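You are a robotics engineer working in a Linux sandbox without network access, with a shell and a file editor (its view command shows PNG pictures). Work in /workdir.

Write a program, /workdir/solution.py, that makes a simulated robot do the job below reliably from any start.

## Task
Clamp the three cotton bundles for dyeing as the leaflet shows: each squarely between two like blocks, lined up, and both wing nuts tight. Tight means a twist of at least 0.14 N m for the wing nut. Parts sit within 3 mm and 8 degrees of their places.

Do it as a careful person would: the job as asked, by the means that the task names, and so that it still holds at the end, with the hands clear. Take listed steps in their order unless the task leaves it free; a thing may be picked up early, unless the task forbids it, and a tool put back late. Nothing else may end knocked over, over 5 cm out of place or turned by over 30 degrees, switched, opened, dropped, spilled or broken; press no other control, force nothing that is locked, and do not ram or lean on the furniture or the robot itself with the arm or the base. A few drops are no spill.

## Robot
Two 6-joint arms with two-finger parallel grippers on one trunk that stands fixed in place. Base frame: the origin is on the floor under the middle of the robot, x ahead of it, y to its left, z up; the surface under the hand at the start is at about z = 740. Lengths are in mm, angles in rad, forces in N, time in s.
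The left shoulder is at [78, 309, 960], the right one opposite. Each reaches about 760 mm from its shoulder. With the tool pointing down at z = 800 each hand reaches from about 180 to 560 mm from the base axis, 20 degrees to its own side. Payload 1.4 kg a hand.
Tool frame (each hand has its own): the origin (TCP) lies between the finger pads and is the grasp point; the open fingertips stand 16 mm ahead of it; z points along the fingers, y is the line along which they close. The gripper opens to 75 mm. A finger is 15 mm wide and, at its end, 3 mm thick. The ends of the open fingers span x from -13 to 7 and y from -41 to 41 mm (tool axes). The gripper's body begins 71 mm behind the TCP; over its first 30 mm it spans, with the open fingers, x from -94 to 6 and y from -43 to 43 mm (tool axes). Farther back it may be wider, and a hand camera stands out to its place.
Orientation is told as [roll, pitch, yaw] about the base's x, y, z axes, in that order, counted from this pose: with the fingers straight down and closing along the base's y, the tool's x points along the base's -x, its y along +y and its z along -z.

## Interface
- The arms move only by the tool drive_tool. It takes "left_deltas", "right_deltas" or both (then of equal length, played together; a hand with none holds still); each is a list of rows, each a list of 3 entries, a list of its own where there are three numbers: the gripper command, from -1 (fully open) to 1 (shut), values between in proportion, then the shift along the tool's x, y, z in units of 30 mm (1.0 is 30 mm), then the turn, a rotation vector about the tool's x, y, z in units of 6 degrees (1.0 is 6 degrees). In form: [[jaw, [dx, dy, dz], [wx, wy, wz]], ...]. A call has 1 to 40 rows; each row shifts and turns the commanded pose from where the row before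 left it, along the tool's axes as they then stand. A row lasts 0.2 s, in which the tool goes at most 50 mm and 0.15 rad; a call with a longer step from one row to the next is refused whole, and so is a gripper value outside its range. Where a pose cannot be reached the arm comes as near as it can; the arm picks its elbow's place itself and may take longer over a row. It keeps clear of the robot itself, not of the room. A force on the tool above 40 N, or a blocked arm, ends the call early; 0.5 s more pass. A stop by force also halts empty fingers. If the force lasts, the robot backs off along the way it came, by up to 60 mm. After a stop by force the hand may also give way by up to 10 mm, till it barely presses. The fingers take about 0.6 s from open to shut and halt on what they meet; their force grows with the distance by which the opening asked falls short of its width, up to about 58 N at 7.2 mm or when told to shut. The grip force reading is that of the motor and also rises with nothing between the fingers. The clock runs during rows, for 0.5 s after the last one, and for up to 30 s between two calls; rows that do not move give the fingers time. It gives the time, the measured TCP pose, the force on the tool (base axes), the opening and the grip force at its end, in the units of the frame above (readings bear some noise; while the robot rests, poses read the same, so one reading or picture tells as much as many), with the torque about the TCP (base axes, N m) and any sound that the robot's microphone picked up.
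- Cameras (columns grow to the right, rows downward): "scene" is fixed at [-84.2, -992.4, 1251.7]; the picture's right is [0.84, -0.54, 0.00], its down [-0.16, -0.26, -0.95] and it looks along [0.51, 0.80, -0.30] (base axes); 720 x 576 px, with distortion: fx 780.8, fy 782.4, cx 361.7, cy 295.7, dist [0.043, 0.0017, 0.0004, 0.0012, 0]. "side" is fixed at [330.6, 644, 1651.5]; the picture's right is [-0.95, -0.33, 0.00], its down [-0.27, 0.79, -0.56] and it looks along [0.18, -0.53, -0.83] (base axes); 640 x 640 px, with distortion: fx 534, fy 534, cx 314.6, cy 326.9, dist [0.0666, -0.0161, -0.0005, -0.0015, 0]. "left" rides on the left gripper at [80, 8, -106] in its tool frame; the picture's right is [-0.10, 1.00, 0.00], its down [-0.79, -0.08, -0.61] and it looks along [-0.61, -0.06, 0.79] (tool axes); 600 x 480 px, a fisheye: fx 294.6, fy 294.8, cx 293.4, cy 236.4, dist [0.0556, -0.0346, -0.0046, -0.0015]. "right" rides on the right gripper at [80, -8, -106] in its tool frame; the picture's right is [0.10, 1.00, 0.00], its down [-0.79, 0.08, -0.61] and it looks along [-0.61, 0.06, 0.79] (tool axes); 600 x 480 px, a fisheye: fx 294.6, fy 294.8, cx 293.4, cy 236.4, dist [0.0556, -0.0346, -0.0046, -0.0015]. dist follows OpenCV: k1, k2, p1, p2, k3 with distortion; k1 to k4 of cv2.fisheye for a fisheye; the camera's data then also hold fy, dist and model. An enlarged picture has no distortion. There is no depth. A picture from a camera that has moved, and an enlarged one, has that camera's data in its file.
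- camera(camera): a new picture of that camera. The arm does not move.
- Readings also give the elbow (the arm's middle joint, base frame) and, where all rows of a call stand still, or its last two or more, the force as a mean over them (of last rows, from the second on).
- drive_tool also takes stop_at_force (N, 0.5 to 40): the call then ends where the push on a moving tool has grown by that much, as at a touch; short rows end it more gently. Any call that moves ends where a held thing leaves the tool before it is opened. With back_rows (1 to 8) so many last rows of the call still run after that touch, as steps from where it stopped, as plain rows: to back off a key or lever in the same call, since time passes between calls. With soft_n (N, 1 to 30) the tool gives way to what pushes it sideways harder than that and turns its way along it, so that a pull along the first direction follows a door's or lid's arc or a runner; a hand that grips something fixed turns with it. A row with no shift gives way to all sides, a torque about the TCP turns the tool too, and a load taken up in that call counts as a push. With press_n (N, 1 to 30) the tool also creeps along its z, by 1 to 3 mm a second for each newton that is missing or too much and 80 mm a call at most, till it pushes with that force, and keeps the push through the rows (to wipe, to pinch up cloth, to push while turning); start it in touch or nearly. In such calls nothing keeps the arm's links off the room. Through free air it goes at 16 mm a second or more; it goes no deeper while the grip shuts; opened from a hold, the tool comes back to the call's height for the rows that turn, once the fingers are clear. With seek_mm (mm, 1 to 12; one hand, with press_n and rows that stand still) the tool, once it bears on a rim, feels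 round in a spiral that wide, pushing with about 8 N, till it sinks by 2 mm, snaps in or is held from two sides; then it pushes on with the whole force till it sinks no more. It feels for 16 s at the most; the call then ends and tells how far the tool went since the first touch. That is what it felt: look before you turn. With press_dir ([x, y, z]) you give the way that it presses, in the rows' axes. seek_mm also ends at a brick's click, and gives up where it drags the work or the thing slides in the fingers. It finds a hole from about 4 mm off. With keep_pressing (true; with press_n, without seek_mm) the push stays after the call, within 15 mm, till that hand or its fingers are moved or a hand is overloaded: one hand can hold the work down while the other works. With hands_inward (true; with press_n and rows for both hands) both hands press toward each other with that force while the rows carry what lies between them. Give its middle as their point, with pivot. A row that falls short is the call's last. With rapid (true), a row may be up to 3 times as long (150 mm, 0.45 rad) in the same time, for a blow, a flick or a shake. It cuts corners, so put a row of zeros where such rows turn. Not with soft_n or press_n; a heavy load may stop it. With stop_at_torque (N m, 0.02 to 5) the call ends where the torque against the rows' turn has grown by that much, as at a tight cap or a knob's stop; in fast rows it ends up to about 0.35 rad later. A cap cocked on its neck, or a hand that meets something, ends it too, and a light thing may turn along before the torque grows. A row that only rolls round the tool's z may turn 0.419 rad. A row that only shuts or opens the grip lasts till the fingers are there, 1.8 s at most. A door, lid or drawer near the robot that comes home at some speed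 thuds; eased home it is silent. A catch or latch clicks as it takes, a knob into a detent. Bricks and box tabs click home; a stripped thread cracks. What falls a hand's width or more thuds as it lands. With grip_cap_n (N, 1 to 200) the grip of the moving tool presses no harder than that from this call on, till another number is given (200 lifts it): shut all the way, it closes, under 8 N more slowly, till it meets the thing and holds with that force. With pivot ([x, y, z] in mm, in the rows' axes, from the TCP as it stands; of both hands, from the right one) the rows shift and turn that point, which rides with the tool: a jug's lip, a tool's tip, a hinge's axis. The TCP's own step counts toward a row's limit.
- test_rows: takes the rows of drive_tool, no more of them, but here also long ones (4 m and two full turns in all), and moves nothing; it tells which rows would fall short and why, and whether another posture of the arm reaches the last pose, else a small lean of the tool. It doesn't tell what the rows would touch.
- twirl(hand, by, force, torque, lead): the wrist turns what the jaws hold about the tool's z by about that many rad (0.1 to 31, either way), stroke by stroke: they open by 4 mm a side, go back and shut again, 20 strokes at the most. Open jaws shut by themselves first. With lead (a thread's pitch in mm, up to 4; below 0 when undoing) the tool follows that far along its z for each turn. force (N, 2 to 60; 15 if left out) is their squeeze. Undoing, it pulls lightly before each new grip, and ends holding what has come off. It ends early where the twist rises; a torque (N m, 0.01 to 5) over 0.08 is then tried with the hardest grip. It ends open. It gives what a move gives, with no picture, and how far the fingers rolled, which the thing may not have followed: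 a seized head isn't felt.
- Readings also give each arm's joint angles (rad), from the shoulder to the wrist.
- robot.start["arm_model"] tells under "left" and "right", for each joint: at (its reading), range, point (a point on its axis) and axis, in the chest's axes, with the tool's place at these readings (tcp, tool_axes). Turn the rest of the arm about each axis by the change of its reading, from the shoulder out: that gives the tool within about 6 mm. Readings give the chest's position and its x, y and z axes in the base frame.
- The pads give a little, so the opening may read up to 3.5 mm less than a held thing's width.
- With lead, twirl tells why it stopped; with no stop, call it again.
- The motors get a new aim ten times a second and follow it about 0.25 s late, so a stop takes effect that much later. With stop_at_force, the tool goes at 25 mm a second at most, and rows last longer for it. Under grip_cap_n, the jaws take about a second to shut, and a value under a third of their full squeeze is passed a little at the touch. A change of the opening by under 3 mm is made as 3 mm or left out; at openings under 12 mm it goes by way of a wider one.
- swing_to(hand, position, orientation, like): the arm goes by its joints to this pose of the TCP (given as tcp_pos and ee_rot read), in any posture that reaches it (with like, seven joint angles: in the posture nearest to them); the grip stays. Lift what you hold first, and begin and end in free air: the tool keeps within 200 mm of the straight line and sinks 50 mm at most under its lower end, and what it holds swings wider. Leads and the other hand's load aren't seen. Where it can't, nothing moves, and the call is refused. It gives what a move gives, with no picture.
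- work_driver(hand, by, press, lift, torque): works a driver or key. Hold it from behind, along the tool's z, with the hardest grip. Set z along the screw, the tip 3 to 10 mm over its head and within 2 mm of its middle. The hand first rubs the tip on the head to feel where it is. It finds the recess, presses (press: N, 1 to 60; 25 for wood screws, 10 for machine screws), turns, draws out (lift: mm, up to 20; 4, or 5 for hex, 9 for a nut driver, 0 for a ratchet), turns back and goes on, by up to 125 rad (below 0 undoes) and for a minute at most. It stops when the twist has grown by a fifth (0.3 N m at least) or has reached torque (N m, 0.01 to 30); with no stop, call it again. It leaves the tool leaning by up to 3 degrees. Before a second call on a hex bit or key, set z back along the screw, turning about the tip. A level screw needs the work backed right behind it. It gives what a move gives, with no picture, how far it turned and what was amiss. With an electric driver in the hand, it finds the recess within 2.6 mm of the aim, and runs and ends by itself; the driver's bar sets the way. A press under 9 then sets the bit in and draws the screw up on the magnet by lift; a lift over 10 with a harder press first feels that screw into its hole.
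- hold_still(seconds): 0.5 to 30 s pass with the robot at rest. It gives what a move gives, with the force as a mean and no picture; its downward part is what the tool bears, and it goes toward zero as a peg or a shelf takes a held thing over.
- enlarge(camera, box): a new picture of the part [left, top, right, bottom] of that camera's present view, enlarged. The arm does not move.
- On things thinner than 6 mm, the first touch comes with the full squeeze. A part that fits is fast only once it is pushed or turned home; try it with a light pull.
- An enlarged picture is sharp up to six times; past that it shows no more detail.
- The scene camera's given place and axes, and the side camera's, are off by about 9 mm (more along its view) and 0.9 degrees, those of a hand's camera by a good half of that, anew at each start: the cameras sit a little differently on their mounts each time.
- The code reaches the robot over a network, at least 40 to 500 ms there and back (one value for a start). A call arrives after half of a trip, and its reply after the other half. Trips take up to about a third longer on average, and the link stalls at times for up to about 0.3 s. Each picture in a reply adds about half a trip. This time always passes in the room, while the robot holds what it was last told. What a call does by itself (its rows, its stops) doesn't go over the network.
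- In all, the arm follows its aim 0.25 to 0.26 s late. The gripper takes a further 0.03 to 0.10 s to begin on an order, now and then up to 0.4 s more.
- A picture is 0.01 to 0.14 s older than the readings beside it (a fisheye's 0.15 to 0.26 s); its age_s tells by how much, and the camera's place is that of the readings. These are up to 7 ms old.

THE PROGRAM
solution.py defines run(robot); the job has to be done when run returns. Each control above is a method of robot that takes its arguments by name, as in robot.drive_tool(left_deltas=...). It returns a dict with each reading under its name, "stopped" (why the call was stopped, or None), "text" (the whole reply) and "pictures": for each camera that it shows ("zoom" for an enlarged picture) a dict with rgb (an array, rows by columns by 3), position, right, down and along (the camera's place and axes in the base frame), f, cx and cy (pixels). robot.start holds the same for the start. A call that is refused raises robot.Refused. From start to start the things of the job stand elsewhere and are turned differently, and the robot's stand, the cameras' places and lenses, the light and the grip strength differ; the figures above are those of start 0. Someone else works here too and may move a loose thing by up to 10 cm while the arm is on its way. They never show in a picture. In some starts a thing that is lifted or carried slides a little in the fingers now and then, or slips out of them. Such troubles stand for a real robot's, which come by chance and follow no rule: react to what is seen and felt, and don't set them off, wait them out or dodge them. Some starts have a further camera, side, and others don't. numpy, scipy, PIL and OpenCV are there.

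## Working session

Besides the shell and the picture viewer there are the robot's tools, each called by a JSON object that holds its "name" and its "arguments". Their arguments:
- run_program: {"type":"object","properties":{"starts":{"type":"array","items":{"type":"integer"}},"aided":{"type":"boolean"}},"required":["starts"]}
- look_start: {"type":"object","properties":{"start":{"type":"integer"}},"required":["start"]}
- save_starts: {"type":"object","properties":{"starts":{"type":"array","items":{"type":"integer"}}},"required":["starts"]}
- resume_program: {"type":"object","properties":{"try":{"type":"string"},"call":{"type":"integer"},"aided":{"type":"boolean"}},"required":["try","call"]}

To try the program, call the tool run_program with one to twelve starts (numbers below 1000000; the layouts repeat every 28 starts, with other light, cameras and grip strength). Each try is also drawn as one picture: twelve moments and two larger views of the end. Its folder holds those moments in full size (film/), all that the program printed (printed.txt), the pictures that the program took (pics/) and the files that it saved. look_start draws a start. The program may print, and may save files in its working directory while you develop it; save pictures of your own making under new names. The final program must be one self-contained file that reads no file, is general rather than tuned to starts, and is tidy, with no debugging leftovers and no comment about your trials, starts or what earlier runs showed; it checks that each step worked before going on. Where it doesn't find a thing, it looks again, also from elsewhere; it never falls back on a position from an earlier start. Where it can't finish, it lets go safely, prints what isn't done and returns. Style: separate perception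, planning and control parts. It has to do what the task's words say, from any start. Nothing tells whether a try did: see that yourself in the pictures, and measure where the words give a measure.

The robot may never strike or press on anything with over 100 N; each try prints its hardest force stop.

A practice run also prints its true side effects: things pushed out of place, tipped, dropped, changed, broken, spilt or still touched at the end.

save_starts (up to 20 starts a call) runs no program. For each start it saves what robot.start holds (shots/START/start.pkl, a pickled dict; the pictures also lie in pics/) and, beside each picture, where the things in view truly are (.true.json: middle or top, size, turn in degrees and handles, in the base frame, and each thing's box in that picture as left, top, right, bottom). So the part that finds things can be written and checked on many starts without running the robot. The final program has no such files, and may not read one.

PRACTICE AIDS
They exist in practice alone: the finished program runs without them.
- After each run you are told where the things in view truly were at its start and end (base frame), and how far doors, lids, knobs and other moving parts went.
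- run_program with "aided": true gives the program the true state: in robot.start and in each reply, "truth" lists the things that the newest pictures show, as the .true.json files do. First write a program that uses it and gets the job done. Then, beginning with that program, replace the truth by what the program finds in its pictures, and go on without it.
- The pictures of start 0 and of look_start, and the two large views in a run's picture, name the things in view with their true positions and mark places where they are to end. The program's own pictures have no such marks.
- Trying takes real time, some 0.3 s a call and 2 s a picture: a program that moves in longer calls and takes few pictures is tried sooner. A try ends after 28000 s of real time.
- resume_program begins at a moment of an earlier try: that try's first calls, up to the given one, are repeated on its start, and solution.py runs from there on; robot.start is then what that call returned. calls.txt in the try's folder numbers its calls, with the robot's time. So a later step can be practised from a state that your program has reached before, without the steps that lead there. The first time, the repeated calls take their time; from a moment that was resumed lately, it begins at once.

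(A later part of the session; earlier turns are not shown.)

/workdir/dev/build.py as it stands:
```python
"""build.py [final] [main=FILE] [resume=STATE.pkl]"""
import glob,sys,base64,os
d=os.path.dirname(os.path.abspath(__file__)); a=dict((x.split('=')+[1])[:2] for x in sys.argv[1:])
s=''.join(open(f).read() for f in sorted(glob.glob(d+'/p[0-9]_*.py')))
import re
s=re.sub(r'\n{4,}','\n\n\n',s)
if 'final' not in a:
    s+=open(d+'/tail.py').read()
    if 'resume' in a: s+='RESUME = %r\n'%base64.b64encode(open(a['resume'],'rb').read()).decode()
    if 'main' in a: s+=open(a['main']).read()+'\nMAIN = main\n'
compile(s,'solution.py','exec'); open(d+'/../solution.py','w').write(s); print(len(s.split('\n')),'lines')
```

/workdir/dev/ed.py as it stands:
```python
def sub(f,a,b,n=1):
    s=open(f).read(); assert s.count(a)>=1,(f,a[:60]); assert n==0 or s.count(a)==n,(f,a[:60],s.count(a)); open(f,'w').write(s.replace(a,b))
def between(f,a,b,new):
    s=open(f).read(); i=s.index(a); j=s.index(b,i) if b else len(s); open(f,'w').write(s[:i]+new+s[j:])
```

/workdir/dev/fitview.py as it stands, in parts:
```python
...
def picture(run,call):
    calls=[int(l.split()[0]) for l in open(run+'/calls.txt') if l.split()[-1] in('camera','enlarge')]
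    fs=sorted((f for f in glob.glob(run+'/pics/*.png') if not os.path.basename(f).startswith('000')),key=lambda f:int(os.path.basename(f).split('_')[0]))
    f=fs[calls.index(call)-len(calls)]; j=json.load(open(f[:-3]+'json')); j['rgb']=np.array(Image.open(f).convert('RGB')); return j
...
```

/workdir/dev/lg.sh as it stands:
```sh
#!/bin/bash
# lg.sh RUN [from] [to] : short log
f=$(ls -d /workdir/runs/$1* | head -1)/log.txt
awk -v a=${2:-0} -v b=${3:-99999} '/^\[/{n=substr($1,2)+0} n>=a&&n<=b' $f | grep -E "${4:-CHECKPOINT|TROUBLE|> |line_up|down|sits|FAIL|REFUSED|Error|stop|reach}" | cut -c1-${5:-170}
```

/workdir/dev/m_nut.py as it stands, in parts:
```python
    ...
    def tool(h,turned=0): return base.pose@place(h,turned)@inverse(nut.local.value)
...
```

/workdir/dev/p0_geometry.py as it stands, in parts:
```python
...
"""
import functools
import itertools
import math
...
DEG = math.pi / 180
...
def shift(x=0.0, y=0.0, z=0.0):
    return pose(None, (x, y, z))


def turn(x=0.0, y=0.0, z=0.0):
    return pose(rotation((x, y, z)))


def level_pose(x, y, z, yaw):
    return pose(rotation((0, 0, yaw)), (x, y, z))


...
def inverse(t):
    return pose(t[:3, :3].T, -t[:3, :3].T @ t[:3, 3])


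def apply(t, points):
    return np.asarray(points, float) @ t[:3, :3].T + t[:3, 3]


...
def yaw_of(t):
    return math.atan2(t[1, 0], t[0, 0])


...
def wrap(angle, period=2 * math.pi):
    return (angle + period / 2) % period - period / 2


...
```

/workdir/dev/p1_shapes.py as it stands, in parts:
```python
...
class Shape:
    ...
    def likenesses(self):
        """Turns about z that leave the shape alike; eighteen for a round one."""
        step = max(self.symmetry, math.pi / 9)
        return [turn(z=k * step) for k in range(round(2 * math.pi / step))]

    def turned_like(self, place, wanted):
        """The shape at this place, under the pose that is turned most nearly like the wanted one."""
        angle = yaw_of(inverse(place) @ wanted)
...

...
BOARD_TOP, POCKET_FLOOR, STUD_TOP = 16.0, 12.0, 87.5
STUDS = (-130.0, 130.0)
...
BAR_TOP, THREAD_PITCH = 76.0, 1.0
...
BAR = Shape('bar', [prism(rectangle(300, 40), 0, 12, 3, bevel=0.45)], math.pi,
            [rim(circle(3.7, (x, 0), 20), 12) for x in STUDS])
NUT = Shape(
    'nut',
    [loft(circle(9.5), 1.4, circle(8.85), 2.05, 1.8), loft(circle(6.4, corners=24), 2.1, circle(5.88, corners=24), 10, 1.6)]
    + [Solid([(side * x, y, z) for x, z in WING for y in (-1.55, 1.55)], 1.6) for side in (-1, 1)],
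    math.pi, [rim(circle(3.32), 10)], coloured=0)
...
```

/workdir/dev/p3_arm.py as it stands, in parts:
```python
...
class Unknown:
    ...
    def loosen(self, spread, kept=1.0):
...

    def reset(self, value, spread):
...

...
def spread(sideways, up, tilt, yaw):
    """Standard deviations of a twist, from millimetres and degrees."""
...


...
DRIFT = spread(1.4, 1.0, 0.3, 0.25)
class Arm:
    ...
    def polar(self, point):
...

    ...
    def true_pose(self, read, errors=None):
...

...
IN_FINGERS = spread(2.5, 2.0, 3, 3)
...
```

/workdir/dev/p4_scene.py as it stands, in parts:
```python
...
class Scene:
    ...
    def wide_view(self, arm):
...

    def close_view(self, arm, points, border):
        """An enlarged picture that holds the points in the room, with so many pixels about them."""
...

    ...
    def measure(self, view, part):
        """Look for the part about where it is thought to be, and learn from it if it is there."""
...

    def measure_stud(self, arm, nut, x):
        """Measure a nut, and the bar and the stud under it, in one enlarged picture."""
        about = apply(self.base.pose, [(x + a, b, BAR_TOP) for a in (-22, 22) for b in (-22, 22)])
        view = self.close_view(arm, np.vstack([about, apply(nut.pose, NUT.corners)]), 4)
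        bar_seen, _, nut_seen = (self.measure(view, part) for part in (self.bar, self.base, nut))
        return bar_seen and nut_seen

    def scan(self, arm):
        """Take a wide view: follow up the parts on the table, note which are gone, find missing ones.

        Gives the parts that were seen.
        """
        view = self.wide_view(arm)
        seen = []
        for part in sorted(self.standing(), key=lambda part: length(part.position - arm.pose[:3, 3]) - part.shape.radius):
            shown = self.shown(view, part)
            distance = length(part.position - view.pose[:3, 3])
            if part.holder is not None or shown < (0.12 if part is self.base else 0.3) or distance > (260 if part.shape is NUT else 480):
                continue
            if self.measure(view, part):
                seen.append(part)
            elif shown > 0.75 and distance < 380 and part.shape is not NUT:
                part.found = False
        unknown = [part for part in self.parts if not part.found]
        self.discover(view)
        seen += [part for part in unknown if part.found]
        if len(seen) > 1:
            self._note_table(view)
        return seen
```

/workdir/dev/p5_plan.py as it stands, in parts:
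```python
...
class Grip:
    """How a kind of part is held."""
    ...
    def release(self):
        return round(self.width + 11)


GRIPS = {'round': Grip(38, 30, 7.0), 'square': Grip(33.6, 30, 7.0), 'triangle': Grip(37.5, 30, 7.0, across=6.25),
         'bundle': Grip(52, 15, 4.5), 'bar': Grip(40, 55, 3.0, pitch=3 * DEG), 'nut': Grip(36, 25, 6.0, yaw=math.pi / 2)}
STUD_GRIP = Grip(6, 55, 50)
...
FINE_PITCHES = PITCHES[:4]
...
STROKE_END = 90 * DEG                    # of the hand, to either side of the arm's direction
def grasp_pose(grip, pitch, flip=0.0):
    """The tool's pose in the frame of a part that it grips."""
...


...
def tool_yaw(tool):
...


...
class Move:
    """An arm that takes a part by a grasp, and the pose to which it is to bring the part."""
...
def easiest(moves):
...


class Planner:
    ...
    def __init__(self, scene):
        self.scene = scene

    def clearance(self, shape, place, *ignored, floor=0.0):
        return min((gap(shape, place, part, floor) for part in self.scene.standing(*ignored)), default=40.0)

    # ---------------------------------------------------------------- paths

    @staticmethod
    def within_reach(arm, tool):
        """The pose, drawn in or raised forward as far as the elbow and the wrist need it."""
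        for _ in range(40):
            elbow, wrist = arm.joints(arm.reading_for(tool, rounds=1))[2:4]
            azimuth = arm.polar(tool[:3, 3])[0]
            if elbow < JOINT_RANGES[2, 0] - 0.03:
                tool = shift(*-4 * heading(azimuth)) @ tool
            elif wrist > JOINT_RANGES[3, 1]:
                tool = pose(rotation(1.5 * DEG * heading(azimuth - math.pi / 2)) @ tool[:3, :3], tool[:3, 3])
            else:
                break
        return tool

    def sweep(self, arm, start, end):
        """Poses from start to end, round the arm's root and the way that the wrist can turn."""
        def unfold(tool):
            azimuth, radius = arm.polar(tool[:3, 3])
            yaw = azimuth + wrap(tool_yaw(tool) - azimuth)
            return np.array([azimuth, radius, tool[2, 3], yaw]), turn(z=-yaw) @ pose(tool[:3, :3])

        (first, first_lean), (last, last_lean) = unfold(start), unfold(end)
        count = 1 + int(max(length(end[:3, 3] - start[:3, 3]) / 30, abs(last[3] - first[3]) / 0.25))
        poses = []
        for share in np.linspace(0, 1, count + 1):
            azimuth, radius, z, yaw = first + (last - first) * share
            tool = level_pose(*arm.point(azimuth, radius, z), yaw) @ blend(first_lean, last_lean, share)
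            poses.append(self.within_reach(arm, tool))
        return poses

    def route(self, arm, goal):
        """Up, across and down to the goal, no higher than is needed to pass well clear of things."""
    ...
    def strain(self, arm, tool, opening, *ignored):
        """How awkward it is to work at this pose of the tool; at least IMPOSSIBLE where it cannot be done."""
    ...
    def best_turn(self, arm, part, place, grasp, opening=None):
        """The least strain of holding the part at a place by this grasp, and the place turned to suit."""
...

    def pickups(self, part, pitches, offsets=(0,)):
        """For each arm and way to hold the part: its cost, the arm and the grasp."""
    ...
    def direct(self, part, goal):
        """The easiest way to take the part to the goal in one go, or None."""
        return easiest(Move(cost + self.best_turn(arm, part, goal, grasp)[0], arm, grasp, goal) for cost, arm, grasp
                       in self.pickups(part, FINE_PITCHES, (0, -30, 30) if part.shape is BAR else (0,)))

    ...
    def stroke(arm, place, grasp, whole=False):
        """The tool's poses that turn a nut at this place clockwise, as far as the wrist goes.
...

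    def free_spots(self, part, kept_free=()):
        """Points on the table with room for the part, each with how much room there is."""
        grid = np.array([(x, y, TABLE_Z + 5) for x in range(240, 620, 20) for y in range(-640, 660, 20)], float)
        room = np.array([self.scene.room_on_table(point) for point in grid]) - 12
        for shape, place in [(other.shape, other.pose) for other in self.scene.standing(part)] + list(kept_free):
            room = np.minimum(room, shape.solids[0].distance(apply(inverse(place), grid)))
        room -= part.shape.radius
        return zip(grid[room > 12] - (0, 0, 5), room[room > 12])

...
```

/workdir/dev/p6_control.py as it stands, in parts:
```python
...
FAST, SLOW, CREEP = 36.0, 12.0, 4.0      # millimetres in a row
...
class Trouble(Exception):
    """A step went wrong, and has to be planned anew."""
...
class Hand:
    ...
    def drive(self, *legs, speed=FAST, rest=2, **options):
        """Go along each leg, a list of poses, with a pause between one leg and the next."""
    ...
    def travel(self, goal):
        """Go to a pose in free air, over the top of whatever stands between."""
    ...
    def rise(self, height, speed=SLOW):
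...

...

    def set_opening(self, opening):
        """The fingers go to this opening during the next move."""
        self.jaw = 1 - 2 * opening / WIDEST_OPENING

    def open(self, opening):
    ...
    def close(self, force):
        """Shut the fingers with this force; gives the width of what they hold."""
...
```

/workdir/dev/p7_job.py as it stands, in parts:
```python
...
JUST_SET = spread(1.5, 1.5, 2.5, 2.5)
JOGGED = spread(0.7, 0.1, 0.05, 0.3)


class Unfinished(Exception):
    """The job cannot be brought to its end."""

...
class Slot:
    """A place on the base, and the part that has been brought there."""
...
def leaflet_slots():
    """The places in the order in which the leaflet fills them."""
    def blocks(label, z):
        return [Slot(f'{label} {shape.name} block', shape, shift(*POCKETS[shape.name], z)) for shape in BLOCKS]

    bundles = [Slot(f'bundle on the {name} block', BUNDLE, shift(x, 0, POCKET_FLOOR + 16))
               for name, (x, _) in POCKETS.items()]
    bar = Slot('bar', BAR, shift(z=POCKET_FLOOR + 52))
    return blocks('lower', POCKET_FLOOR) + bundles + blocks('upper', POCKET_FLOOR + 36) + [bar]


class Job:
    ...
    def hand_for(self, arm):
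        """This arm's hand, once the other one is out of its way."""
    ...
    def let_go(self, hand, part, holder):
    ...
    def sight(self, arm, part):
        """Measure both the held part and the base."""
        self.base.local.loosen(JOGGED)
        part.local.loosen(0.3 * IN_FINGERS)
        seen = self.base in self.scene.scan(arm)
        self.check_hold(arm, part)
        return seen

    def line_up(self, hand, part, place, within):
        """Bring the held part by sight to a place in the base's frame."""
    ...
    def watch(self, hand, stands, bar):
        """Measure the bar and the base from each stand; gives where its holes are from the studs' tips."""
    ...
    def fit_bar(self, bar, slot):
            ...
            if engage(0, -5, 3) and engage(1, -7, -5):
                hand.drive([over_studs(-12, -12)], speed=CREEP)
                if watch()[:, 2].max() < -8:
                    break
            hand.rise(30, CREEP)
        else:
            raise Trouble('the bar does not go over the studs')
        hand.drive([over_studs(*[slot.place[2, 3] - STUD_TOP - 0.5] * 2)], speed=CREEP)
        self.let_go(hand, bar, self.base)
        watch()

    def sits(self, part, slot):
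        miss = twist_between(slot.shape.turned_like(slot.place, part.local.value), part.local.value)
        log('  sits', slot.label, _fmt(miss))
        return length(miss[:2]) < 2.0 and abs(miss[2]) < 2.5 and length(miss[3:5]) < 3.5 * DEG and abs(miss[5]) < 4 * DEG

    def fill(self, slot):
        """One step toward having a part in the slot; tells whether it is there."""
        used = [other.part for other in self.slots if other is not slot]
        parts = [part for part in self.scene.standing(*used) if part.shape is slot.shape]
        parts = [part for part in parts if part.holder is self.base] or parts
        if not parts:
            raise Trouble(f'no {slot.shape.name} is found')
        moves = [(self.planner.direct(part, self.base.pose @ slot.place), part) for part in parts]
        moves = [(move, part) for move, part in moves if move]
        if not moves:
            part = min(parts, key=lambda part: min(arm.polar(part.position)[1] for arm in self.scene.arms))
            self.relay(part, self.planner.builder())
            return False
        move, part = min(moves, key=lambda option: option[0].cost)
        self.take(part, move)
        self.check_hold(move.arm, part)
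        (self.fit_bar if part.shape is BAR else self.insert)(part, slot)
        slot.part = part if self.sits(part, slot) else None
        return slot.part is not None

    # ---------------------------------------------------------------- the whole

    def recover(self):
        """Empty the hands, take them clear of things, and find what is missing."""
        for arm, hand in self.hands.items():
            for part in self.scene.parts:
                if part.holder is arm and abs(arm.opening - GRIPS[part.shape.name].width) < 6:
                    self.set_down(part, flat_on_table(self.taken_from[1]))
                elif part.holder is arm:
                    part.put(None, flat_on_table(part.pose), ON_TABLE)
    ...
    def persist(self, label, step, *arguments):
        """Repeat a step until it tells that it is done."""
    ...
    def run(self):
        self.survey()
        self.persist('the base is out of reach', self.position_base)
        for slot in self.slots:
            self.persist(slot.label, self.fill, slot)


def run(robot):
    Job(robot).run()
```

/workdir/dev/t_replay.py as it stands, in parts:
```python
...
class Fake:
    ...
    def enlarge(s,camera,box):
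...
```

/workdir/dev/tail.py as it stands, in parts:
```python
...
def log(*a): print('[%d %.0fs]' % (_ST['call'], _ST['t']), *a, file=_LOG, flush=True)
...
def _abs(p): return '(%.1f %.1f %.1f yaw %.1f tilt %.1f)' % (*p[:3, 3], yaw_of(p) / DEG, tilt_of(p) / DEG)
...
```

```bash
cd /workdir/dev; export OMP_NUM_THREADS=1 OPENBLAS_NUM_THREADS=1; python - <<'E'
from ed import *
between('p5_plan.py',"    @staticmethod\n    def stroke(","    def free_spots(",'''    @staticmethod
    def stroke_room(arm, tool):
        """How far the hand may still turn clockwise."""
        return wrap(tool_yaw(tool) - arm.polar(tool[:3, 3])[0]) + STROKE_END

    def stroke_start(self, arm, place, grasp):
        """The tool's pose at which it grips a nut for the longest stroke."""
        tools = [place @ like @ grasp for like in NUT.likenesses()]
        return min(tools, key=lambda tool: abs(self.stroke_room(arm, tool) - STROKE_END - 15 * DEG))

    def stroke_strain(self, arm, nut, place, grasp):
        """The strain of turning a nut at this place through whole strokes."""
        middle = arm.polar(place[:3, 3])[0] - tool_yaw(place @ grasp)
        return max(self.strain(arm, place @ turn(z=middle + angle) @ grasp, GRIPS['nut'].release, nut)
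                   for angle in (-STROKE_END, 0, STROKE_END))

    def turning(self, nut):
        """The easiest arm and grasp by which to turn a nut that is on its stud, or None."""
        grip = GRIPS['nut']
        grasps = [(2.5 * abs(pitch - grip.pitch), grasp_pose(grip, pitch)) for pitch in FINE_PITCHES]
        return easiest(Move(cost + self.stroke_strain(arm, nut, nut.pose, grasp), arm, grasp, nut.pose)
                       for arm in self.scene.arms for cost, grasp in grasps)

''')
between('p5_plan.py',"        return easiest(Move(cost + self.best_turn(arm, part, goal, grasp)[0], arm, grasp, goal) for cost, arm, grasp\n","    @staticmethod\n    def stroke_room",'''        def at_goal(arm, grasp):
            if part.shape is NUT:
                return self.stroke_strain(arm, part, goal, grasp)
            return self.best_turn(arm, part, goal, grasp)[0]

        return easiest(Move(cost + at_goal(arm, grasp), arm, grasp, goal) for cost, arm, grasp
                       in self.pickups(part, FINE_PITCHES, (0, -30, 30) if part.shape is BAR else (0,)))

''')
sub('p5_plan.py',"'nut': Grip(36, 25, 6.0, yaw=math.pi / 2)","'nut': Grip(36, 45, 6.0, yaw=math.pi / 2)")
sub('p5_plan.py',"        return round(self.width + 11)","        return round(self.width + 12)")
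sub('p6_control.py',"    def set_opening(",'''    def screw(self, axis, angle, advance):
        """Turn clockwise about the upright line through a point, and sink by `advance` meanwhile.

        Gives the angle turned, and the torque against it.  A sharp rise of the torque ends the turn.
        """
        start, shares = self.arm.pose, np.linspace(0, 1, 1 + math.ceil(angle / 0.12))[1:]
        guard = {'stop_at_torque': 0.15} if angle > 0.5 else {}
        with contextlib.suppress(Trouble):
            self.drive([level_pose(*axis - (0, 0, share * advance), -share * angle) @ shift(*-axis) @ start
                        for share in shares], rest=3, **guard)
        turned = wrap(tool_yaw(start) - tool_yaw(self.arm.pose) - angle / 2) + angle / 2
        return turned, abs(self.reply[self.arm.name + '_wrist_torque'][2])

    def set_opening(''')
sub('p0_geometry.py',"import functools\n","import contextlib\nimport functools\n")
sub('p7_job.py',"""    return blocks('lower', POCKET_FLOOR) + bundles + blocks('upper', POCKET_FLOOR + 36) + [bar]""",
"""    nuts = [Slot(f'wing nut by the {name} blocks', NUT, shift(x, 0, BAR_TOP)) for name, x in zip(('round', 'triangle'), STUDS)]
    return blocks('lower', POCKET_FLOOR) + bundles + blocks('upper', POCKET_FLOOR + 36) + [bar] + nuts""")
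sub('p7_job.py',"""        part.local.loosen(0.3 * IN_FINGERS)
        seen = self.base in self.scene.scan(arm)
""","""        part.local.loosen(0.3 * IN_FINGERS)
        if part.shape is NUT:
            self.scene.measure_clamp(arm)
            return self.scene.measure_stud(arm, part)
        seen = self.base in self.scene.scan(arm)
""")
between('p4_scene.py',"    def measure_stud(","    def scan(",'''    def measure_clamp(self, arm):
        """Measure the base and the bar on it in a wide view."""
        view = self.wide_view(arm)
        return any([self.measure(view, part) for part in (self.bar, self.base)])

    def measure_stud(self, arm, nut):
        """Measure a nut, and the bar and the stud under it, in one enlarged picture."""
        x = math.copysign(STUDS[1], apply(inverse(self.base.pose), nut.position)[0])
        about = apply(self.base.pose, [(x + a, b, BAR_TOP) for a in (-22, 22) for b in (-22, 22)])
        view = self.close_view(arm, np.vstack([about, apply(nut.pose, NUT.corners)]), 4)
        bar_seen, _, nut_seen = (self.measure(view, part) for part in (self.bar, self.base, nut))
        return bar_seen and nut_seen

''')
sub('p7_job.py',"""        self.let_go(hand, bar, self.base)
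        watch()

    def sits(self, part, slot):
        miss =""","""        self.let_go(hand, bar, self.base)
        watch()
        if self.sits(bar, slot):
            bar.local.reset(BAR.turned_like(slot.place, bar.local.value), BAR_ON_STUDS)

    def sits(self, part, slot):
        if part.shape is NUT:
            return part.holder is self.base
        miss =""")
sub('p7_job.py',"        (self.fit_bar if part.shape is BAR else self.insert)(part, slot)","        {BAR: self.fit_bar, NUT: self.start_nut}.get(part.shape, self.insert)(part, slot)")
sub('p7_job.py',"""    # ---------------------------------------------------------------- the whole
""",'''    # ---------------------------------------------------------------- the nuts

    def height_on_base(self, part):
        return apply(inverse(self.base.pose), part.position)[2]

    def is_fast(self, hand, nut):
        """Whether the nut stays on the stud under a light pull."""
        lifted = shift(z=STUD_TOP + 3 - self.height_on_base(nut)) @ hand.arm.pose
        with contextlib.suppress(Trouble):
            hand.drive([lifted], speed=CREEP)
            hand.drive([lifted], speed=CREEP)
        hand.arm.drift.loosen(spread(0.3, 5, 0.7, 0))
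        seen = self.scene.measure_stud(hand.arm, nut)
        log('  pull', seen, _abs(shift(z=-STUD_TOP) @ inverse(self.base.pose) @ nut.pose))
        return not seen or self.height_on_base(nut) < STUD_TOP

    def start_nut(self, nut, slot):
        """Set the held nut on its stud and give it its first half turn."""
        hand, tip = self.hands[nut.holder], shift(slot.place[0, 3], 0, STUD_TOP)
        for _ in range(4):
            room = self.planner.stroke_room(hand.arm, self.base.pose @ tip @ inverse(nut.local.value))
            place = tip @ turn(z=2 * STROKE_END - room)
            self.line_up(hand, nut, shift(z=30) @ place, 6)
            self.line_up(hand, nut, shift(z=12) @ place, 0.5)
            with contextlib.suppress(Trouble):
                hand.drive([self.base.pose @ shift(z=-3) @ place @ inverse(nut.local.value)], speed=CREEP)
                hand.screw(nut.position, 2 * STROKE_END, 1.5)
            self.sight(hand.arm, nut)
            pressed, drift, on_stud = hand.arm.read, hand.arm.drift.value, self.height_on_base(nut)
            log('  pressed', _abs(shift(z=-STUD_TOP) @ inverse(self.base.pose) @ nut.pose))
            if self.is_fast(hand, nut):
                break
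            hand.rise(20, CREEP)
        else:
            raise Trouble('the nut does not catch the thread')
        hand.arm.drift.reset(drift, DRIFT)
        hand.drive([hand.arm.true_pose(pressed) @ drift], speed=CREEP)
        yaw = yaw_of(inverse(self.base.pose) @ nut.pose)
        self.let_go(hand, nut, self.base)
        nut.local.reset(level_pose(tip[0, 3], 0, on_stud, yaw), spread(0.2, 1.5, 0.5, 4))

    def follow_nut(self, arm, nut):
        """Measure a nut on its stud, and the clamp, which may have been dragged or turned."""
        nut.local.loosen(spread(0, 0.2, 0, 6))
        self.base.local.loosen(DRAGGED)
        if not self.scene.measure_stud(arm, nut):
            self.base.local.loosen(4 * DRAGGED)
            if not (self.scene.measure_clamp(arm) and self.scene.measure_stud(arm, nut)):
                raise Trouble('the nut is not seen on its stud')
        log('  nut', _abs(nut.local.value), 'base', _abs(self.base.pose))

    def grip_nut(self, hand, nut, grasp):
        """Open the fingers, turn them back round the nut, and grip it for a new stroke."""
        arm, grip = hand.arm, GRIPS['nut']
        hand.open(grip.release)
        hand.drive(self.planner.sweep(arm, arm.pose, self.planner.stroke_start(arm, nut.pose, grasp)))
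        self.follow_nut(arm, nut)
        hand.drive([NUT.turned_like(nut.pose, arm.pose @ inverse(grasp)) @ grasp], speed=CREEP)
        if abs(hand.close(grip.force) - grip.width + 1) > 3:
            raise Trouble('the fingers missed the wings')

    def tighten(self, slot):
        """Screw the nut down, then turn it on by small steps until it is tight.

        The loose clamp slips on the table at about 0.25 N m, so a nut that turns the clamp along is tight.
        """
        nut, move = slot.part, self.planner.turning(slot.part)
        if move is None:
            raise Trouble('the nut is out of reach')
        hand, arm = self.hand_for(move.arm), move.arm
        hand.set_opening(GRIPS['nut'].release)
        hand.travel(shift(z=30) @ self.planner.stroke_start(arm, nut.pose, move.grasp))
        self.follow_nut(arm, nut)
        torques, bearing = [], False
        for _ in range(MOST_STROKES):
            self.grip_nut(hand, nut, move.grasp)
            clamp_yaw = yaw_of(self.base.pose)
            while (room := self.planner.stroke_room(arm, arm.pose)) > 3 * DEG:
                near_bar = self.height_on_base(nut) < BAR_TOP + 2
                step = min(room, 5 * DEG if bearing else 15 * DEG if near_bar else room)
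                turned, torque = hand.screw(nut.position, step, THREAD_PITCH * step / (2 * math.pi))
                nut.local.value = nut.local.value @ level_pose(0, 0, -THREAD_PITCH * turned / (2 * math.pi), -turned)
                torques.append(torque)
                bearing = torque > 0.11 or turned < step - 3 * DEG
                if bearing:
                    self.follow_nut(arm, nut)
                    if wrap(clamp_yaw - yaw_of(self.base.pose)) > 2 * DEG or torque > np.median(torques) + 0.35:
                        self.let_go(hand, nut, self.base)
                        return True
                if turned < 0.2 * step and step > 4 * DEG:
                    break
        raise Trouble('the nut does not come tight')

    # ---------------------------------------------------------------- the whole
''')
sub('p7_job.py',"JOGGED = spread(0.7, 0.1, 0.05, 0.3)\n","JOGGED = spread(0.7, 0.1, 0.05, 0.3)\nDRAGGED = spread(4, 0.1, 0.05, 1.8)\nBAR_ON_STUDS = spread(0.4, 0.3, 0.2, 0.15)\nMOST_STROKES = 30\n")
sub('p7_job.py',"""            self.persist(slot.label, self.fill, slot)
""","""            self.persist(slot.label, self.fill, slot)
        for slot in self.slots[-2:]:
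            self.persist(slot.label, self.tighten, slot)
""")
E
cat > m_nuts.py <<'E'
def main(job):
    bar=job.scene.bar; bar.local.reset(BAR.turned_like(shift(z=64),bar.local.value),BAR_ON_STUDS)
    for slot in job.slots[-2:]:
        if slot.part is None: job.persist(slot.label,job.fill,slot)
    for slot in job.slots[-2:]: job.persist(slot.label,job.tighten,slot)
E
python build.py main=m_nuts.py resume=../runs/023_start5/state_0312.pkl
```

```text
2043 lines
```

{"name": "resume_program", "arguments": {"try": "023_start5", "call": 312, "aided": true}}

```text
start 5: the program ran to its end; ended at 1297 s after 304 calls; force stops 0; side effects: none; picture: runs/030_start5/film.png
truly, at the start (base frame, mm): dye clamp base middle [361.0, 117.0, 784.0], turned -116.0 degrees; round resist block middle [311.0, 328.0, 748.0], turned -59.0 degrees; round resist block middle [478.0, 478.0, 748.0], turned -82.0 degrees; folded cotton bundle middle [477.0, -81.0, 750.0], turned -86.0 degrees; square resist block middle [288.0, 395.0, 748.0], turned -84.0 degrees; square resist block middle [401.0, 486.0, 748.0], turned -80.0 degrees; folded cotton bundle middle [392.0, -142.0, 750.0], turned -109.0 degrees; triangle resist block middle [323.0, 502.0, 748.0], turned 93.0 degrees; triangle resist block middle [374.0, 329.0, 748.0], turned -84.0 degrees; folded cotton bundle middle [535.0, -304.0, 750.0], turned -95.0 degrees; clamp bar middle [531.0, 146.0, 746.0], turned 99.0 degrees; wing nut middle [324.0, -123.0, 750.0], turned -108.0 degrees; wing nut middle [415.0, -236.0, 750.0], turned -37.0 degrees
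truly, at the end (base frame, mm): dye clamp base middle [348.0, 124.0, 784.0], turned -115.0 degrees; round resist block middle [382.0, 193.0, 796.0], turned -115.0 degrees; folded cotton bundle middle [317.0, 53.0, 778.0], turned -25.0 degrees; square resist block middle [347.0, 124.0, 796.0], turned 156.0 degrees; folded cotton bundle middle [381.0, 190.0, 778.0], turned -26.0 degrees; triangle resist block middle [311.0, 62.0, 796.0], turned 5.0 degrees; triangle resist block middle [318.0, 53.0, 760.0], turned -115.0 degrees; folded cotton bundle middle [349.0, 121.0, 778.0], turned -25.0 degrees; clamp bar middle [348.0, 124.0, 810.0], turned 65.0 degrees; wing nut middle [404.0, 241.0, 826.0], turned -74.0 degrees; wing nut middle [293.0, 6.0, 826.0], turned 21.0 degrees; centre medallion middle [355.0, -715.0, 744.0], turned -90.0 degrees; red fabric petal middle [301.0, -815.0, 746.0], turned -88.0 degrees
calls 616 sim 1296.5 cpu 45 missing []
```

```bash
cd /workdir/dev; ./lg.sh 030 0 9999 "CHECKPOINT|TROUBLE|> |line_up|pull|pressed|  nut |FAIL.*nut|(bar|nut) [0-9]+ FAIL|Error|stopped" 150 | head -90
```

```text
[312 0s] CHECKPOINT fill wing nut by the round blocks
[312 0s] > take nut11 left
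[320 564s] > start_nut nut11 wing nut by the round blocks
[323 572s]   line_up (-1.7 -0.5 0.5|1.0 0.8 0.2)
[326 575s]   line_up (0.2 -0.1 0.3|0.2 -0.1 -0.0)
[330 585s]   pressed (-129.0 0.3 -4.2 yaw 104.3 tilt 1.0)
[333 590s]   pull True (-129.1 0.0 2.5 yaw 104.1 tilt 0.9)
[337 600s]   line_up (0.4 -0.8 1.6|0.4 0.4 0.5)
[340 604s]   line_up (-0.8 0.8 -0.8|-0.3 -0.1 0.1)
[343 607s]   line_up (0.1 -0.2 0.8|-0.3 -0.4 0.3)
[347 617s]   pressed (-129.5 -0.1 -5.8 yaw 103.9 tilt 0.9)
[350 621s]   pull True (-128.3 0.0 -6.9 yaw 103.8 tilt 0.7)
[353 627s] CHECKPOINT fill wing nut by the triangle blocks
[353 627s] > take nut12 right
[361 648s] > start_nut nut12 wing nut by the triangle blocks
[364 655s]   line_up (-0.5 -1.1 0.1|-0.5 -0.7 -0.1)
[367 658s]   line_up (-0.1 -0.5 0.0|-0.2 0.0 -0.6)
[371 670s]   pressed (130.0 0.3 -4.7 yaw -12.6 tilt 0.7)
[374 674s]   pull True (131.5 3.2 -8.5 yaw -12.2 tilt 1.2)
[377 680s] CHECKPOINT tighten wing nut by the round blocks
[380 689s]   nut (-130.0 0.0 81.1 yaw 103.7 tilt 0.1) base (356.7 116.4 740.8 yaw -114.2 tilt 0.4)
[383 694s]   nut (-130.0 0.0 81.2 yaw 104.0 tilt 0.2) base (357.7 118.0 740.8 yaw -114.0 tilt 0.4)
[389 713s]   nut (-130.0 -0.0 80.9 yaw -76.3 tilt 0.3) base (357.7 117.6 740.8 yaw -114.0 tilt 0.4)
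[395 733s]   nut (-130.0 0.0 80.4 yaw 103.9 tilt 0.4) base (357.8 117.9 740.8 yaw -114.1 tilt 0.4)
[401 753s]   nut (-130.0 -0.0 79.9 yaw -77.7 tilt 0.5) base (357.3 118.3 740.8 yaw -113.7 tilt 0.4)
[407 773s]   nut (-130.0 -0.0 79.4 yaw 103.3 tilt 0.5) base (357.6 118.6 740.8 yaw -113.5 tilt 0.3)
[413 793s]   nut (-130.0 -0.0 78.9 yaw -76.3 tilt 0.5) base (356.7 118.4 740.8 yaw -113.4 tilt 0.3)
[419 813s]   nut (-130.0 -0.1 78.4 yaw 101.9 tilt 0.5) base (355.6 118.7 740.9 yaw -113.2 tilt 0.3)
[425 833s]   nut (-130.0 -0.0 77.9 yaw -76.9 tilt 0.6) base (355.0 119.0 740.9 yaw -113.0 tilt 0.4)
[442 870s]   nut (-130.0 -0.0 77.3 yaw 103.2 tilt 0.6) base (354.4 120.1 740.9 yaw -112.6 tilt 0.4)
[459 906s]   nut (-130.0 -0.0 76.8 yaw -76.1 tilt 0.6) base (354.0 120.5 740.9 yaw -112.5 tilt 0.4)
[476 943s]   nut (-130.0 -0.0 76.3 yaw 103.3 tilt 0.6) base (353.7 121.5 740.9 yaw -112.1 tilt 0.4)
[493 980s]   nut (-130.0 -0.1 76.3 yaw -76.9 tilt 0.7) base (352.5 122.0 740.8 yaw -111.7 tilt 0.4)
[499 991s]   nut (-130.0 -0.0 76.2 yaw -122.1 tilt 0.7) base (351.3 121.2 740.8 yaw -112.0 tilt 0.4)
[501 993s]   nut (-130.0 -0.0 76.2 yaw -127.4 tilt 0.6) base (351.4 121.1 740.8 yaw -112.0 tilt 0.4)
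[503 996s]   nut (-130.0 -0.0 76.2 yaw -131.9 tilt 0.6) base (351.3 120.8 740.8 yaw -112.1 tilt 0.4)
[505 999s]   nut (-130.0 -0.0 76.2 yaw -136.8 tilt 0.6) base (351.4 121.5 740.8 yaw -112.0 tilt 0.4)
[507 1002s]   nut (-130.0 -0.0 76.2 yaw -139.6 tilt 0.6) base (348.5 123.9 740.8 yaw -113.9 tilt 0.4)
[509 1007s] CHECKPOINT tighten wing nut by the triangle blocks
[511 1011s]   nut (130.0 0.0 83.1 yaw -12.7 tilt 0.2) base (348.0 123.5 740.9 yaw -113.9 tilt 0.5)
[514 1016s]   nut (130.1 0.0 83.0 yaw -11.3 tilt 0.1) base (348.5 123.4 740.9 yaw -114.1 tilt 0.5)
[520 1034s]   nut (130.1 0.0 82.2 yaw -117.0 tilt 0.1) base (347.7 124.3 741.0 yaw -113.8 tilt 0.5)
[526 1054s]   nut (130.1 -0.0 81.6 yaw 62.0 tilt 0.1) base (347.9 123.9 741.0 yaw -113.7 tilt 0.5)
[532 1074s]   nut (130.1 0.0 81.1 yaw -117.0 tilt 0.1) base (347.7 124.0 741.1 yaw -113.6 tilt 0.5)
[538 1094s]   nut (130.1 0.0 80.5 yaw 62.6 tilt 0.1) base (347.6 124.1 741.2 yaw -113.6 tilt 0.5)
[544 1114s]   nut (130.1 0.0 80.0 yaw -118.2 tilt 0.1) base (347.5 123.7 741.2 yaw -113.8 tilt 0.5)
[550 1135s]   nut (130.1 0.0 79.4 yaw 62.2 tilt 0.1) base (347.1 123.4 741.2 yaw -113.7 tilt 0.5)
[556 1155s]   nut (130.0 -0.0 78.9 yaw -117.8 tilt 0.1) base (347.1 123.9 741.2 yaw -113.7 tilt 0.5)
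[562 1176s]   nut (130.0 -0.1 78.2 yaw 62.6 tilt 0.1) base (348.0 123.6 741.2 yaw -114.0 tilt 0.5)
[568 1196s]   nut (130.0 -0.1 77.7 yaw -117.5 tilt 0.1) base (346.8 124.1 741.2 yaw -113.9 tilt 0.5)
[585 1233s]   nut (130.0 -0.1 77.3 yaw 62.7 tilt 0.1) base (345.8 123.4 741.3 yaw -114.4 tilt 0.5)
[602 1270s]   nut (130.0 -0.1 76.8 yaw -116.7 tilt 0.1) base (345.7 124.5 741.3 yaw -114.2 tilt 0.5)
[612 1289s]   nut (130.0 -0.2 76.5 yaw 139.2 tilt 0.1) base (347.1 121.7 741.3 yaw -114.9 tilt 0.5)
[614 1292s]   nut (130.0 -0.2 76.5 yaw 137.0 tilt 0.2) base (346.1 121.8 741.3 yaw -114.8 tilt 0.5)
[616 1296s] CHECKPOINT end
```

```bash
cd /workdir/dev; ./lg.sh 030 326 375 "drive|pull|pressed" 150;  ./lg.sh 030 494 509 "drive" 150; ./lg.sh 030 602 620 "drive|bar" 190
```

```text
[327 579s] drive_tool left 6  [415.6, 227.0, 846.6] F [0.58, 0.37, 3.25] T [-0.01, 0.02, -0.02] w 34.7 40.5 
[328 585s] drive_tool left 30 {'stop_at_torque': 0.15} [417.3, 237.4, 843.2] F [-0.06, 0.09, -0.25] T [0.06, 0.02, -0.01] w 34.7 41.3 
[330 585s]   pressed (-129.0 0.3 -4.2 yaw 104.3 tilt 1.0)
[331 588s] drive_tool left 4  [417.2, 236.8, 849.8] F [0.16, 0.06, -1.02] T [-0.01, -0.03, 0.0] w 34.7 41.1 
[332 590s] drive_tool left 3  [417.4, 237.9, 850.0] F [-0.39, 0.19, -0.63] T [0.0, 0.0, 0.04] w 34.7 40.5 
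[333 590s]   pull True (-129.1 0.0 2.5 yaw 104.1 tilt 0.9)
[334 593s] drive_tool left 8  [418.6, 237.9, 869.9] F [-0.01, -0.04, -1.42] T [0.0, 0.0, 0.03] w 34.7 40.6 
[335 600s] drive_tool left 34  [415.3, 228.7, 879.6] F [-0.07, 0.04, 0.72] T [0.02, 0.01, 0.0] w 34.7 40.9 
[338 604s] drive_tool left 5  [416.2, 226.6, 859.4] F [0.06, 0.22, 0.72] T [0.0, 0.0, -0.01] w 34.7 40.5 
[341 607s] drive_tool left 5  [415.4, 227.6, 861.0] F [-0.13, 0.22, 0.64] T [-0.04, 0.02, 0.03] w 34.7 41.5 
[344 610s] drive_tool left 6  [414.3, 228.3, 846.4] F [0.23, -0.55, 5.49] T [0.02, -0.02, 0.04] w 34.7 40.8 
[345 617s] drive_tool left 30 {'stop_at_torque': 0.15} [414.9, 238.7, 841.8] F [-1.87, 0.21, -2.53] T [-0.02, 0.03, 0.0] w 34.7 40.5 
[347 617s]   pressed (-129.5 -0.1 -5.8 yaw 103.9 tilt 0.9)
[348 620s] drive_tool left 5  [416.1, 238.5, 848.7] F [-0.38, -1.31, -4.82] T [0.04, -0.08, -0.03] w 34.7 41.0 
[349 621s] drive_tool left 3  [415.1, 239.0, 850.9] F [-0.33, -0.89, -4.42] T [0.03, -0.07, 0.03] w 34.7 41.1 
[350 621s]   pull True (-128.3 0.0 -6.9 yaw 103.8 tilt 0.7)
[351 624s] drive_tool left 5  [415.3, 239.9, 843.9] F [0.4, 0.34, -1.87] T [-0.03, 0.12, 0.01] w 34.7 40.7 
[352 625s] drive_tool left 3  [414.7, 239.1, 843.6] F [0.47, -0.14, -0.06] T [-0.04, 0.01, -0.03] w 47.6 0.1 
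[353 627s] drive_tool left 6  [415.4, 239.0, 887.5] F [0.12, -0.14, -0.78] T [0.0, 0.0, 0.0] w 47.6 0.0 
[354 633s] drive_tool left 26  [316.0, 417.4, 940.0] F [0.0, 0.28, 0.6] T [0.02, -0.02, 0.0] w 47.6 0.1 
[355 640s] drive_tool right 26  [418.4, -238.3, 808.9] F [-1.06, -0.24, 0.5] T [-0.03, 0.04, 0.01] w 59.7 0.1 
[358 644s] drive_tool right 6  [415.6, -238.3, 760.5] F [-0.75, -0.24, 0.89] T [-0.02, 0.04, 0.03] w 59.7 0.1 
[359 646s] drive_tool right 6 {'grip_cap_n': 45} [415.9, -238.1, 760.4] F [-0.29, 0.01, 0.97] T [0.0, 0.01, -0.01] w 34.7 41.6 
[360 648s] drive_tool right 6  [416.4, -237.6, 804.9] F [0.16, -0.35, -0.84] T [-0.01, 0.0, 0.02] w 34.7 41.1 
[362 655s] drive_tool right 28  [313.1, 5.6, 881.4] F [-0.2, -0.12, 0.38] T [0.01, -0.01, -0.03] w 34.7 41.7 
[365 658s] drive_tool right 5  [312.9, 6.6, 862.9] F [-0.4, -0.82, 0.29] T [-0.02, -0.04, 0.01] w 34.7 41.6 
[368 662s] drive_tool right 6  [312.4, 7.5, 849.1] F [-0.29, 0.09, 2.5] T [-0.02, -0.01, 0.01] w 34.7 41.7 
[369 670s] drive_tool right 30 {'stop_at_torque': 0.15} [300.3, 5.6, 845.1] F [1.37, 1.65, 0.92] T [-0.26, 0.18, 0.04] w 34.7 41.3 
[371 670s]   pressed (130.0 0.3 -4.7 yaw -12.6 tilt 0.7)
[372 672s] drive_tool right 4  [298.1, 3.7, 852.3] F [-0.57, -0.78, -5.07] T [-0.18, 0.17, 0.02] w 34.7 41.0 
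[373 674s] drive_tool right 3  [299.3, 3.1, 852.4] F [-0.14, -0.43, -4.17] T [-0.15, 0.21, -0.03] w 34.7 41.3 
[374 674s]   pull True (131.5 3.2 -8.5 yaw -12.2 tilt 1.2)
[375 676s] drive_tool right 4  [300.0, 5.7, 846.8] F [-0.46, -1.1, -1.99] T [-0.02, 0.03, 0.0] w 34.7 40.8 
[494 982s] drive_tool left 3  [402.6, 239.0, 836.7] F [2.05, -0.11, -0.7] T [0.03, 0.01, -0.01] w 47.6 0.0 
[495 985s] drive_tool left 6 {'grip_cap_n': 45} [402.6, 238.5, 836.6] F [0.01, -0.03, 0.26] T [-0.01, -0.02, -0.02] w 34.7 41.4 
[496 987s] drive_tool left 6  [402.2, 238.9, 836.7] F [1.12, -0.61, 0.9] T [0.01, 0.0, 0.05] w 34.7 41.3 
[497 989s] drive_tool left 6  [401.5, 239.1, 836.6] F [1.71, -0.58, 0.53] T [-0.04, 0.05, 0.05] w 34.7 41.6 
[498 991s] drive_tool left 6  [400.8, 239.4, 836.3] F [2.04, -1.11, 3.61] T [0.16, 0.18, 0.13] w 34.7 41.6 
[500 993s] drive_tool left 4  [400.9, 239.5, 836.2] F [2.26, -1.09, 3.94] T [0.1, 0.08, 0.16] w 34.7 41.2 
[502 996s] drive_tool left 4  [400.8, 239.4, 836.2] F [-0.87, -0.21, 1.34] T [0.07, 0.03, 0.22] w 34.7 41.1 
[504 999s] drive_tool left 4  [400.7, 240.5, 836.0] F [1.94, -1.52, 2.76] T [0.22, 0.11, 0.22] w 34.7 41.3 
[506 1002s] drive_tool left 4  [401.1, 241.1, 835.9] F [-0.46, -0.48, 0.09] T [0.0, 0.06, 0.2] w 34.7 41.4 
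[508 1005s] drive_tool left 3  [400.4, 241.4, 836.0] F [1.33, -0.55, 0.05] T [-0.03, 0.02, 0.04] w 47.6 0.1 
[509 1007s] drive_tool left 6  [400.0, 241.4, 880.1] F [0.39, -0.01, -1.07] T [-0.03, -0.01, 0.0] w 47.6 0.0 
[602 1270s]   measure #157 bar 9 OK sup 0.86 shown 0.19 d 247 (0.8 1.0 1.5|0.4 -0.5 0.4) onbase est (0.3 -0.6 63.9 yaw -179.9 tilt 0.2) true (0.9 0.4 64.0 yaw 180.0 tilt 0.0) 0
[603 1273s] drive_tool left 3  [290.6, 4.7, 840.1] F [-1.21, 1.31, 0.02] T [-0.01, -0.03, -0.01] w 47.6 0.0 
[604 1275s] drive_tool left 6 {'grip_cap_n': 45} [290.4, 4.4, 840.3] F [-0.26, -0.12, -0.01] T [0.06, 0.02, -0.03] w 34.7 40.8 
[605 1277s] drive_tool left 6  [290.4, 5.8, 840.1] F [0.91, -2.84, 2.45] T [0.22, 0.01, -0.01] w 34.7 41.5 
[606 1279s] drive_tool left 6  [290.2, 6.5, 840.0] F [-0.36, -0.44, 2.63] T [-0.13, -0.11, 0.03] w 34.7 41.6 
[607 1281s] drive_tool left 6  [289.9, 7.5, 840.0] F [-0.26, -0.81, 2.45] T [0.1, -0.04, 0.07] w 34.7 41.3 
[608 1283s] drive_tool left 6  [289.5, 7.7, 840.1] F [0.07, -0.48, 2.62] T [-0.1, -0.01, 0.02] w 34.7 41.4 
[609 1285s] drive_tool left 6  [289.9, 8.4, 839.9] F [0.29, -0.95, 2.65] T [-0.02, 0.04, 0.04] w 34.7 41.0 
[610 1287s] drive_tool left 6  [290.8, 9.3, 839.6] F [-1.51, 1.6, 2.16] T [-0.1, 0.03, 0.11] w 34.7 41.7 
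[611 1289s] drive_tool left 6  [291.8, 10.0, 839.7] F [-0.17, -0.54, 2.29] T [-0.08, -0.05, 0.25] w 34.7 41.3 
[612 1289s]   measure #160 bar 9 OK sup 0.89 shown 0.14 d 144 (-0.5 -2.1 -0.7|0.6 0.3 -0.8) onbase est (0.3 -0.6 63.9 yaw -179.9 tilt 0.2) true (0.0 0.0 64.0 yaw 180.0 tilt 0.0) 0
[613 1292s] drive_tool left 4  [291.5, 9.8, 839.8] F [-0.1, -0.76, 3.0] T [-0.03, 0.01, 0.41] w 34.7 41.3 
[614 1292s]   measure #163 bar 9 OK sup 0.95 shown 0.14 d 139 (0.0 0.9 0.2|0.3 0.1 0.2) onbase est (0.2 -0.6 63.9 yaw -179.9 tilt 0.2) true (0.0 0.0 64.0 yaw 180.0 tilt 0.0) 0
[615 1294s] drive_tool left 3  [293.3, 10.7, 839.0] F [-0.79, 0.95, 0.47] T [-0.01, 0.01, 0.0] w 47.6 0.0 
[616 1296s] drive_tool left 6  [292.5, 11.5, 883.9] F [-0.03, 0.36, -0.69] T [-0.03, 0.01, 0.01] w 47.6 0.1 
[616 1296s] 9 bar (346.0 121.9 805.2 yaw 65.3 tilt 0.7)
```

View /workdir/runs/030_start5/film.png

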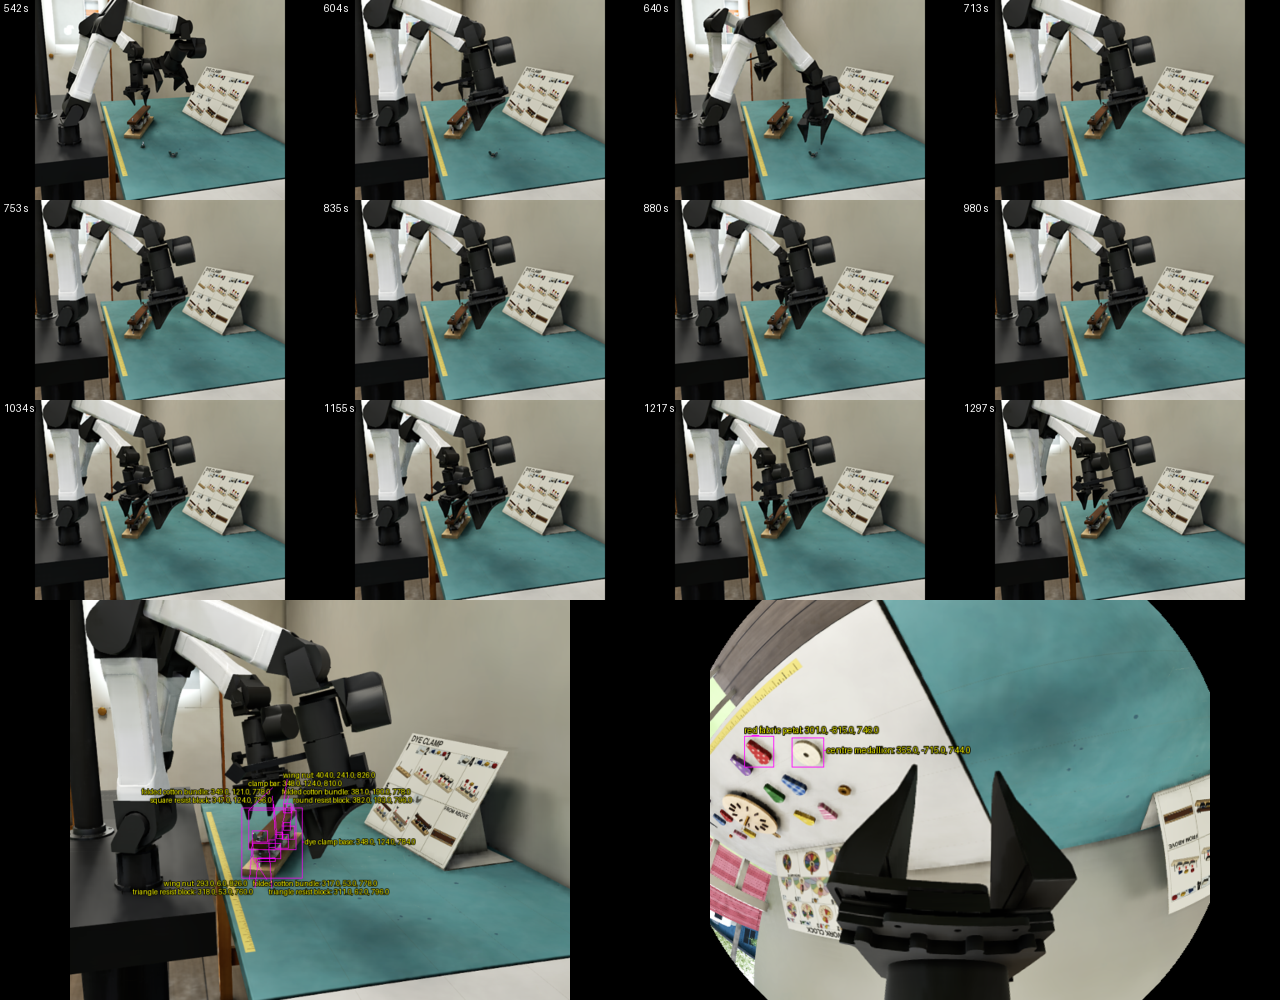

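```bash
cd /workdir/dev; export OMP_NUM_THREADS=1 OPENBLAS_NUM_THREADS=1; cat > m_nut4.py <<'E'
def main(job):
    sc,pl,base=job.scene,job.planner,job.base; robot=sc.robot
    GRIPS['nut'].force=200
    for nut in (sc.parts[11],):
        move=pl.turning(nut); hand=job.hand_for(move.arm); arm=move.arm
        nut.local.reset(level_pose(-130,0,76.2,yaw_of(nut.local.value)),spread(.2,.3,.3,5))
        hand.travel(shift(z=30)@pl.stroke_start(arm,nut.pose,move.grasp)); job.follow_nut(arm,nut); job.grip_nut(hand,nut,move.grasp)
        def tr(tag):
            r=hand.reply; robot.enlarge(camera='left',box=[250,200,350,300]); T=_ST['truth']
            log('  nut',tag,'hand %.1f'%(tool_yaw(arm.pose)/DEG),r['left_force'],r['left_wrist_torque'],r['left_grip_width'],[t['yaw'] for t in T if 'nut' in t['name'] or 'bar' in t['name']],r['text'].split('chest axes')[1][58:].replace('\n','|'))
        tr('closed')
        hand.screw(nut.position,.02,7); tr('pressed')
        for i in range(14): hand.screw(nut.position,4*DEG,0); tr('step')
        hand.open(50); hand.rise(40)
E
python build.py main=m_nut4.py resume=../runs/030_start5/state_0616.pkl
```

```text
2052 lines
```

{"name": "resume_program", "arguments": {"try": "030_start5", "call": 616, "aided": true}}

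```text
start 5: the program ran to its end; ended at 1345 s after 40 calls; force stops 0; side effects: none; picture: runs/031_start5/film.png
truly, at the start (base frame, mm): dye clamp base middle [361.0, 117.0, 784.0], turned -116.0 degrees; round resist block middle [311.0, 328.0, 748.0], turned -59.0 degrees; round resist block middle [478.0, 478.0, 748.0], turned -82.0 degrees; folded cotton bundle middle [477.0, -81.0, 750.0], turned -86.0 degrees; square resist block middle [288.0, 395.0, 748.0], turned -84.0 degrees; square resist block middle [401.0, 486.0, 748.0], turned -80.0 degrees; folded cotton bundle middle [392.0, -142.0, 750.0], turned -109.0 degrees; triangle resist block middle [323.0, 502.0, 748.0], turned 93.0 degrees; triangle resist block middle [374.0, 329.0, 748.0], turned -84.0 degrees; folded cotton bundle middle [535.0, -304.0, 750.0], turned -95.0 degrees; clamp bar middle [531.0, 146.0, 746.0], turned 99.0 degrees; wing nut middle [324.0, -123.0, 750.0], turned -108.0 degrees; wing nut middle [415.0, -236.0, 750.0], turned -37.0 degrees
truly, at the end (base frame, mm): dye clamp base middle [345.0, 124.0, 784.0], turned -112.0 degrees; round resist block middle [374.0, 195.0, 796.0], turned -111.0 degrees; folded cotton bundle middle [317.0, 51.0, 778.0], turned -19.0 degrees; square resist block middle [343.0, 125.0, 796.0], turned 157.0 degrees; folded cotton bundle middle [373.0, 192.0, 778.0], turned -22.0 degrees; triangle resist block middle [310.0, 59.0, 796.0], turned 11.0 degrees; triangle resist block middle [318.0, 52.0, 760.0], turned -112.0 degrees; folded cotton bundle middle [345.0, 122.0, 778.0], turned -24.0 degrees; clamp bar middle [345.0, 123.0, 810.0], turned 68.0 degrees; wing nut middle [395.0, 244.0, 826.0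], turned -40.0 degrees; wing nut middle [296.0, 3.0, 826.0], turned 24.0 degrees; centre medallion middle [355.0, -715.0, 744.0], turned -90.0 degrees; dye clamp leaflet middle [773.0, 137.0, 873.0], turned -85.0 degrees; red fabric petal middle [301.0, -815.0, 746.0], turned -88.0 degrees
calls 656 sim 1345.3 cpu 3 missing []
```

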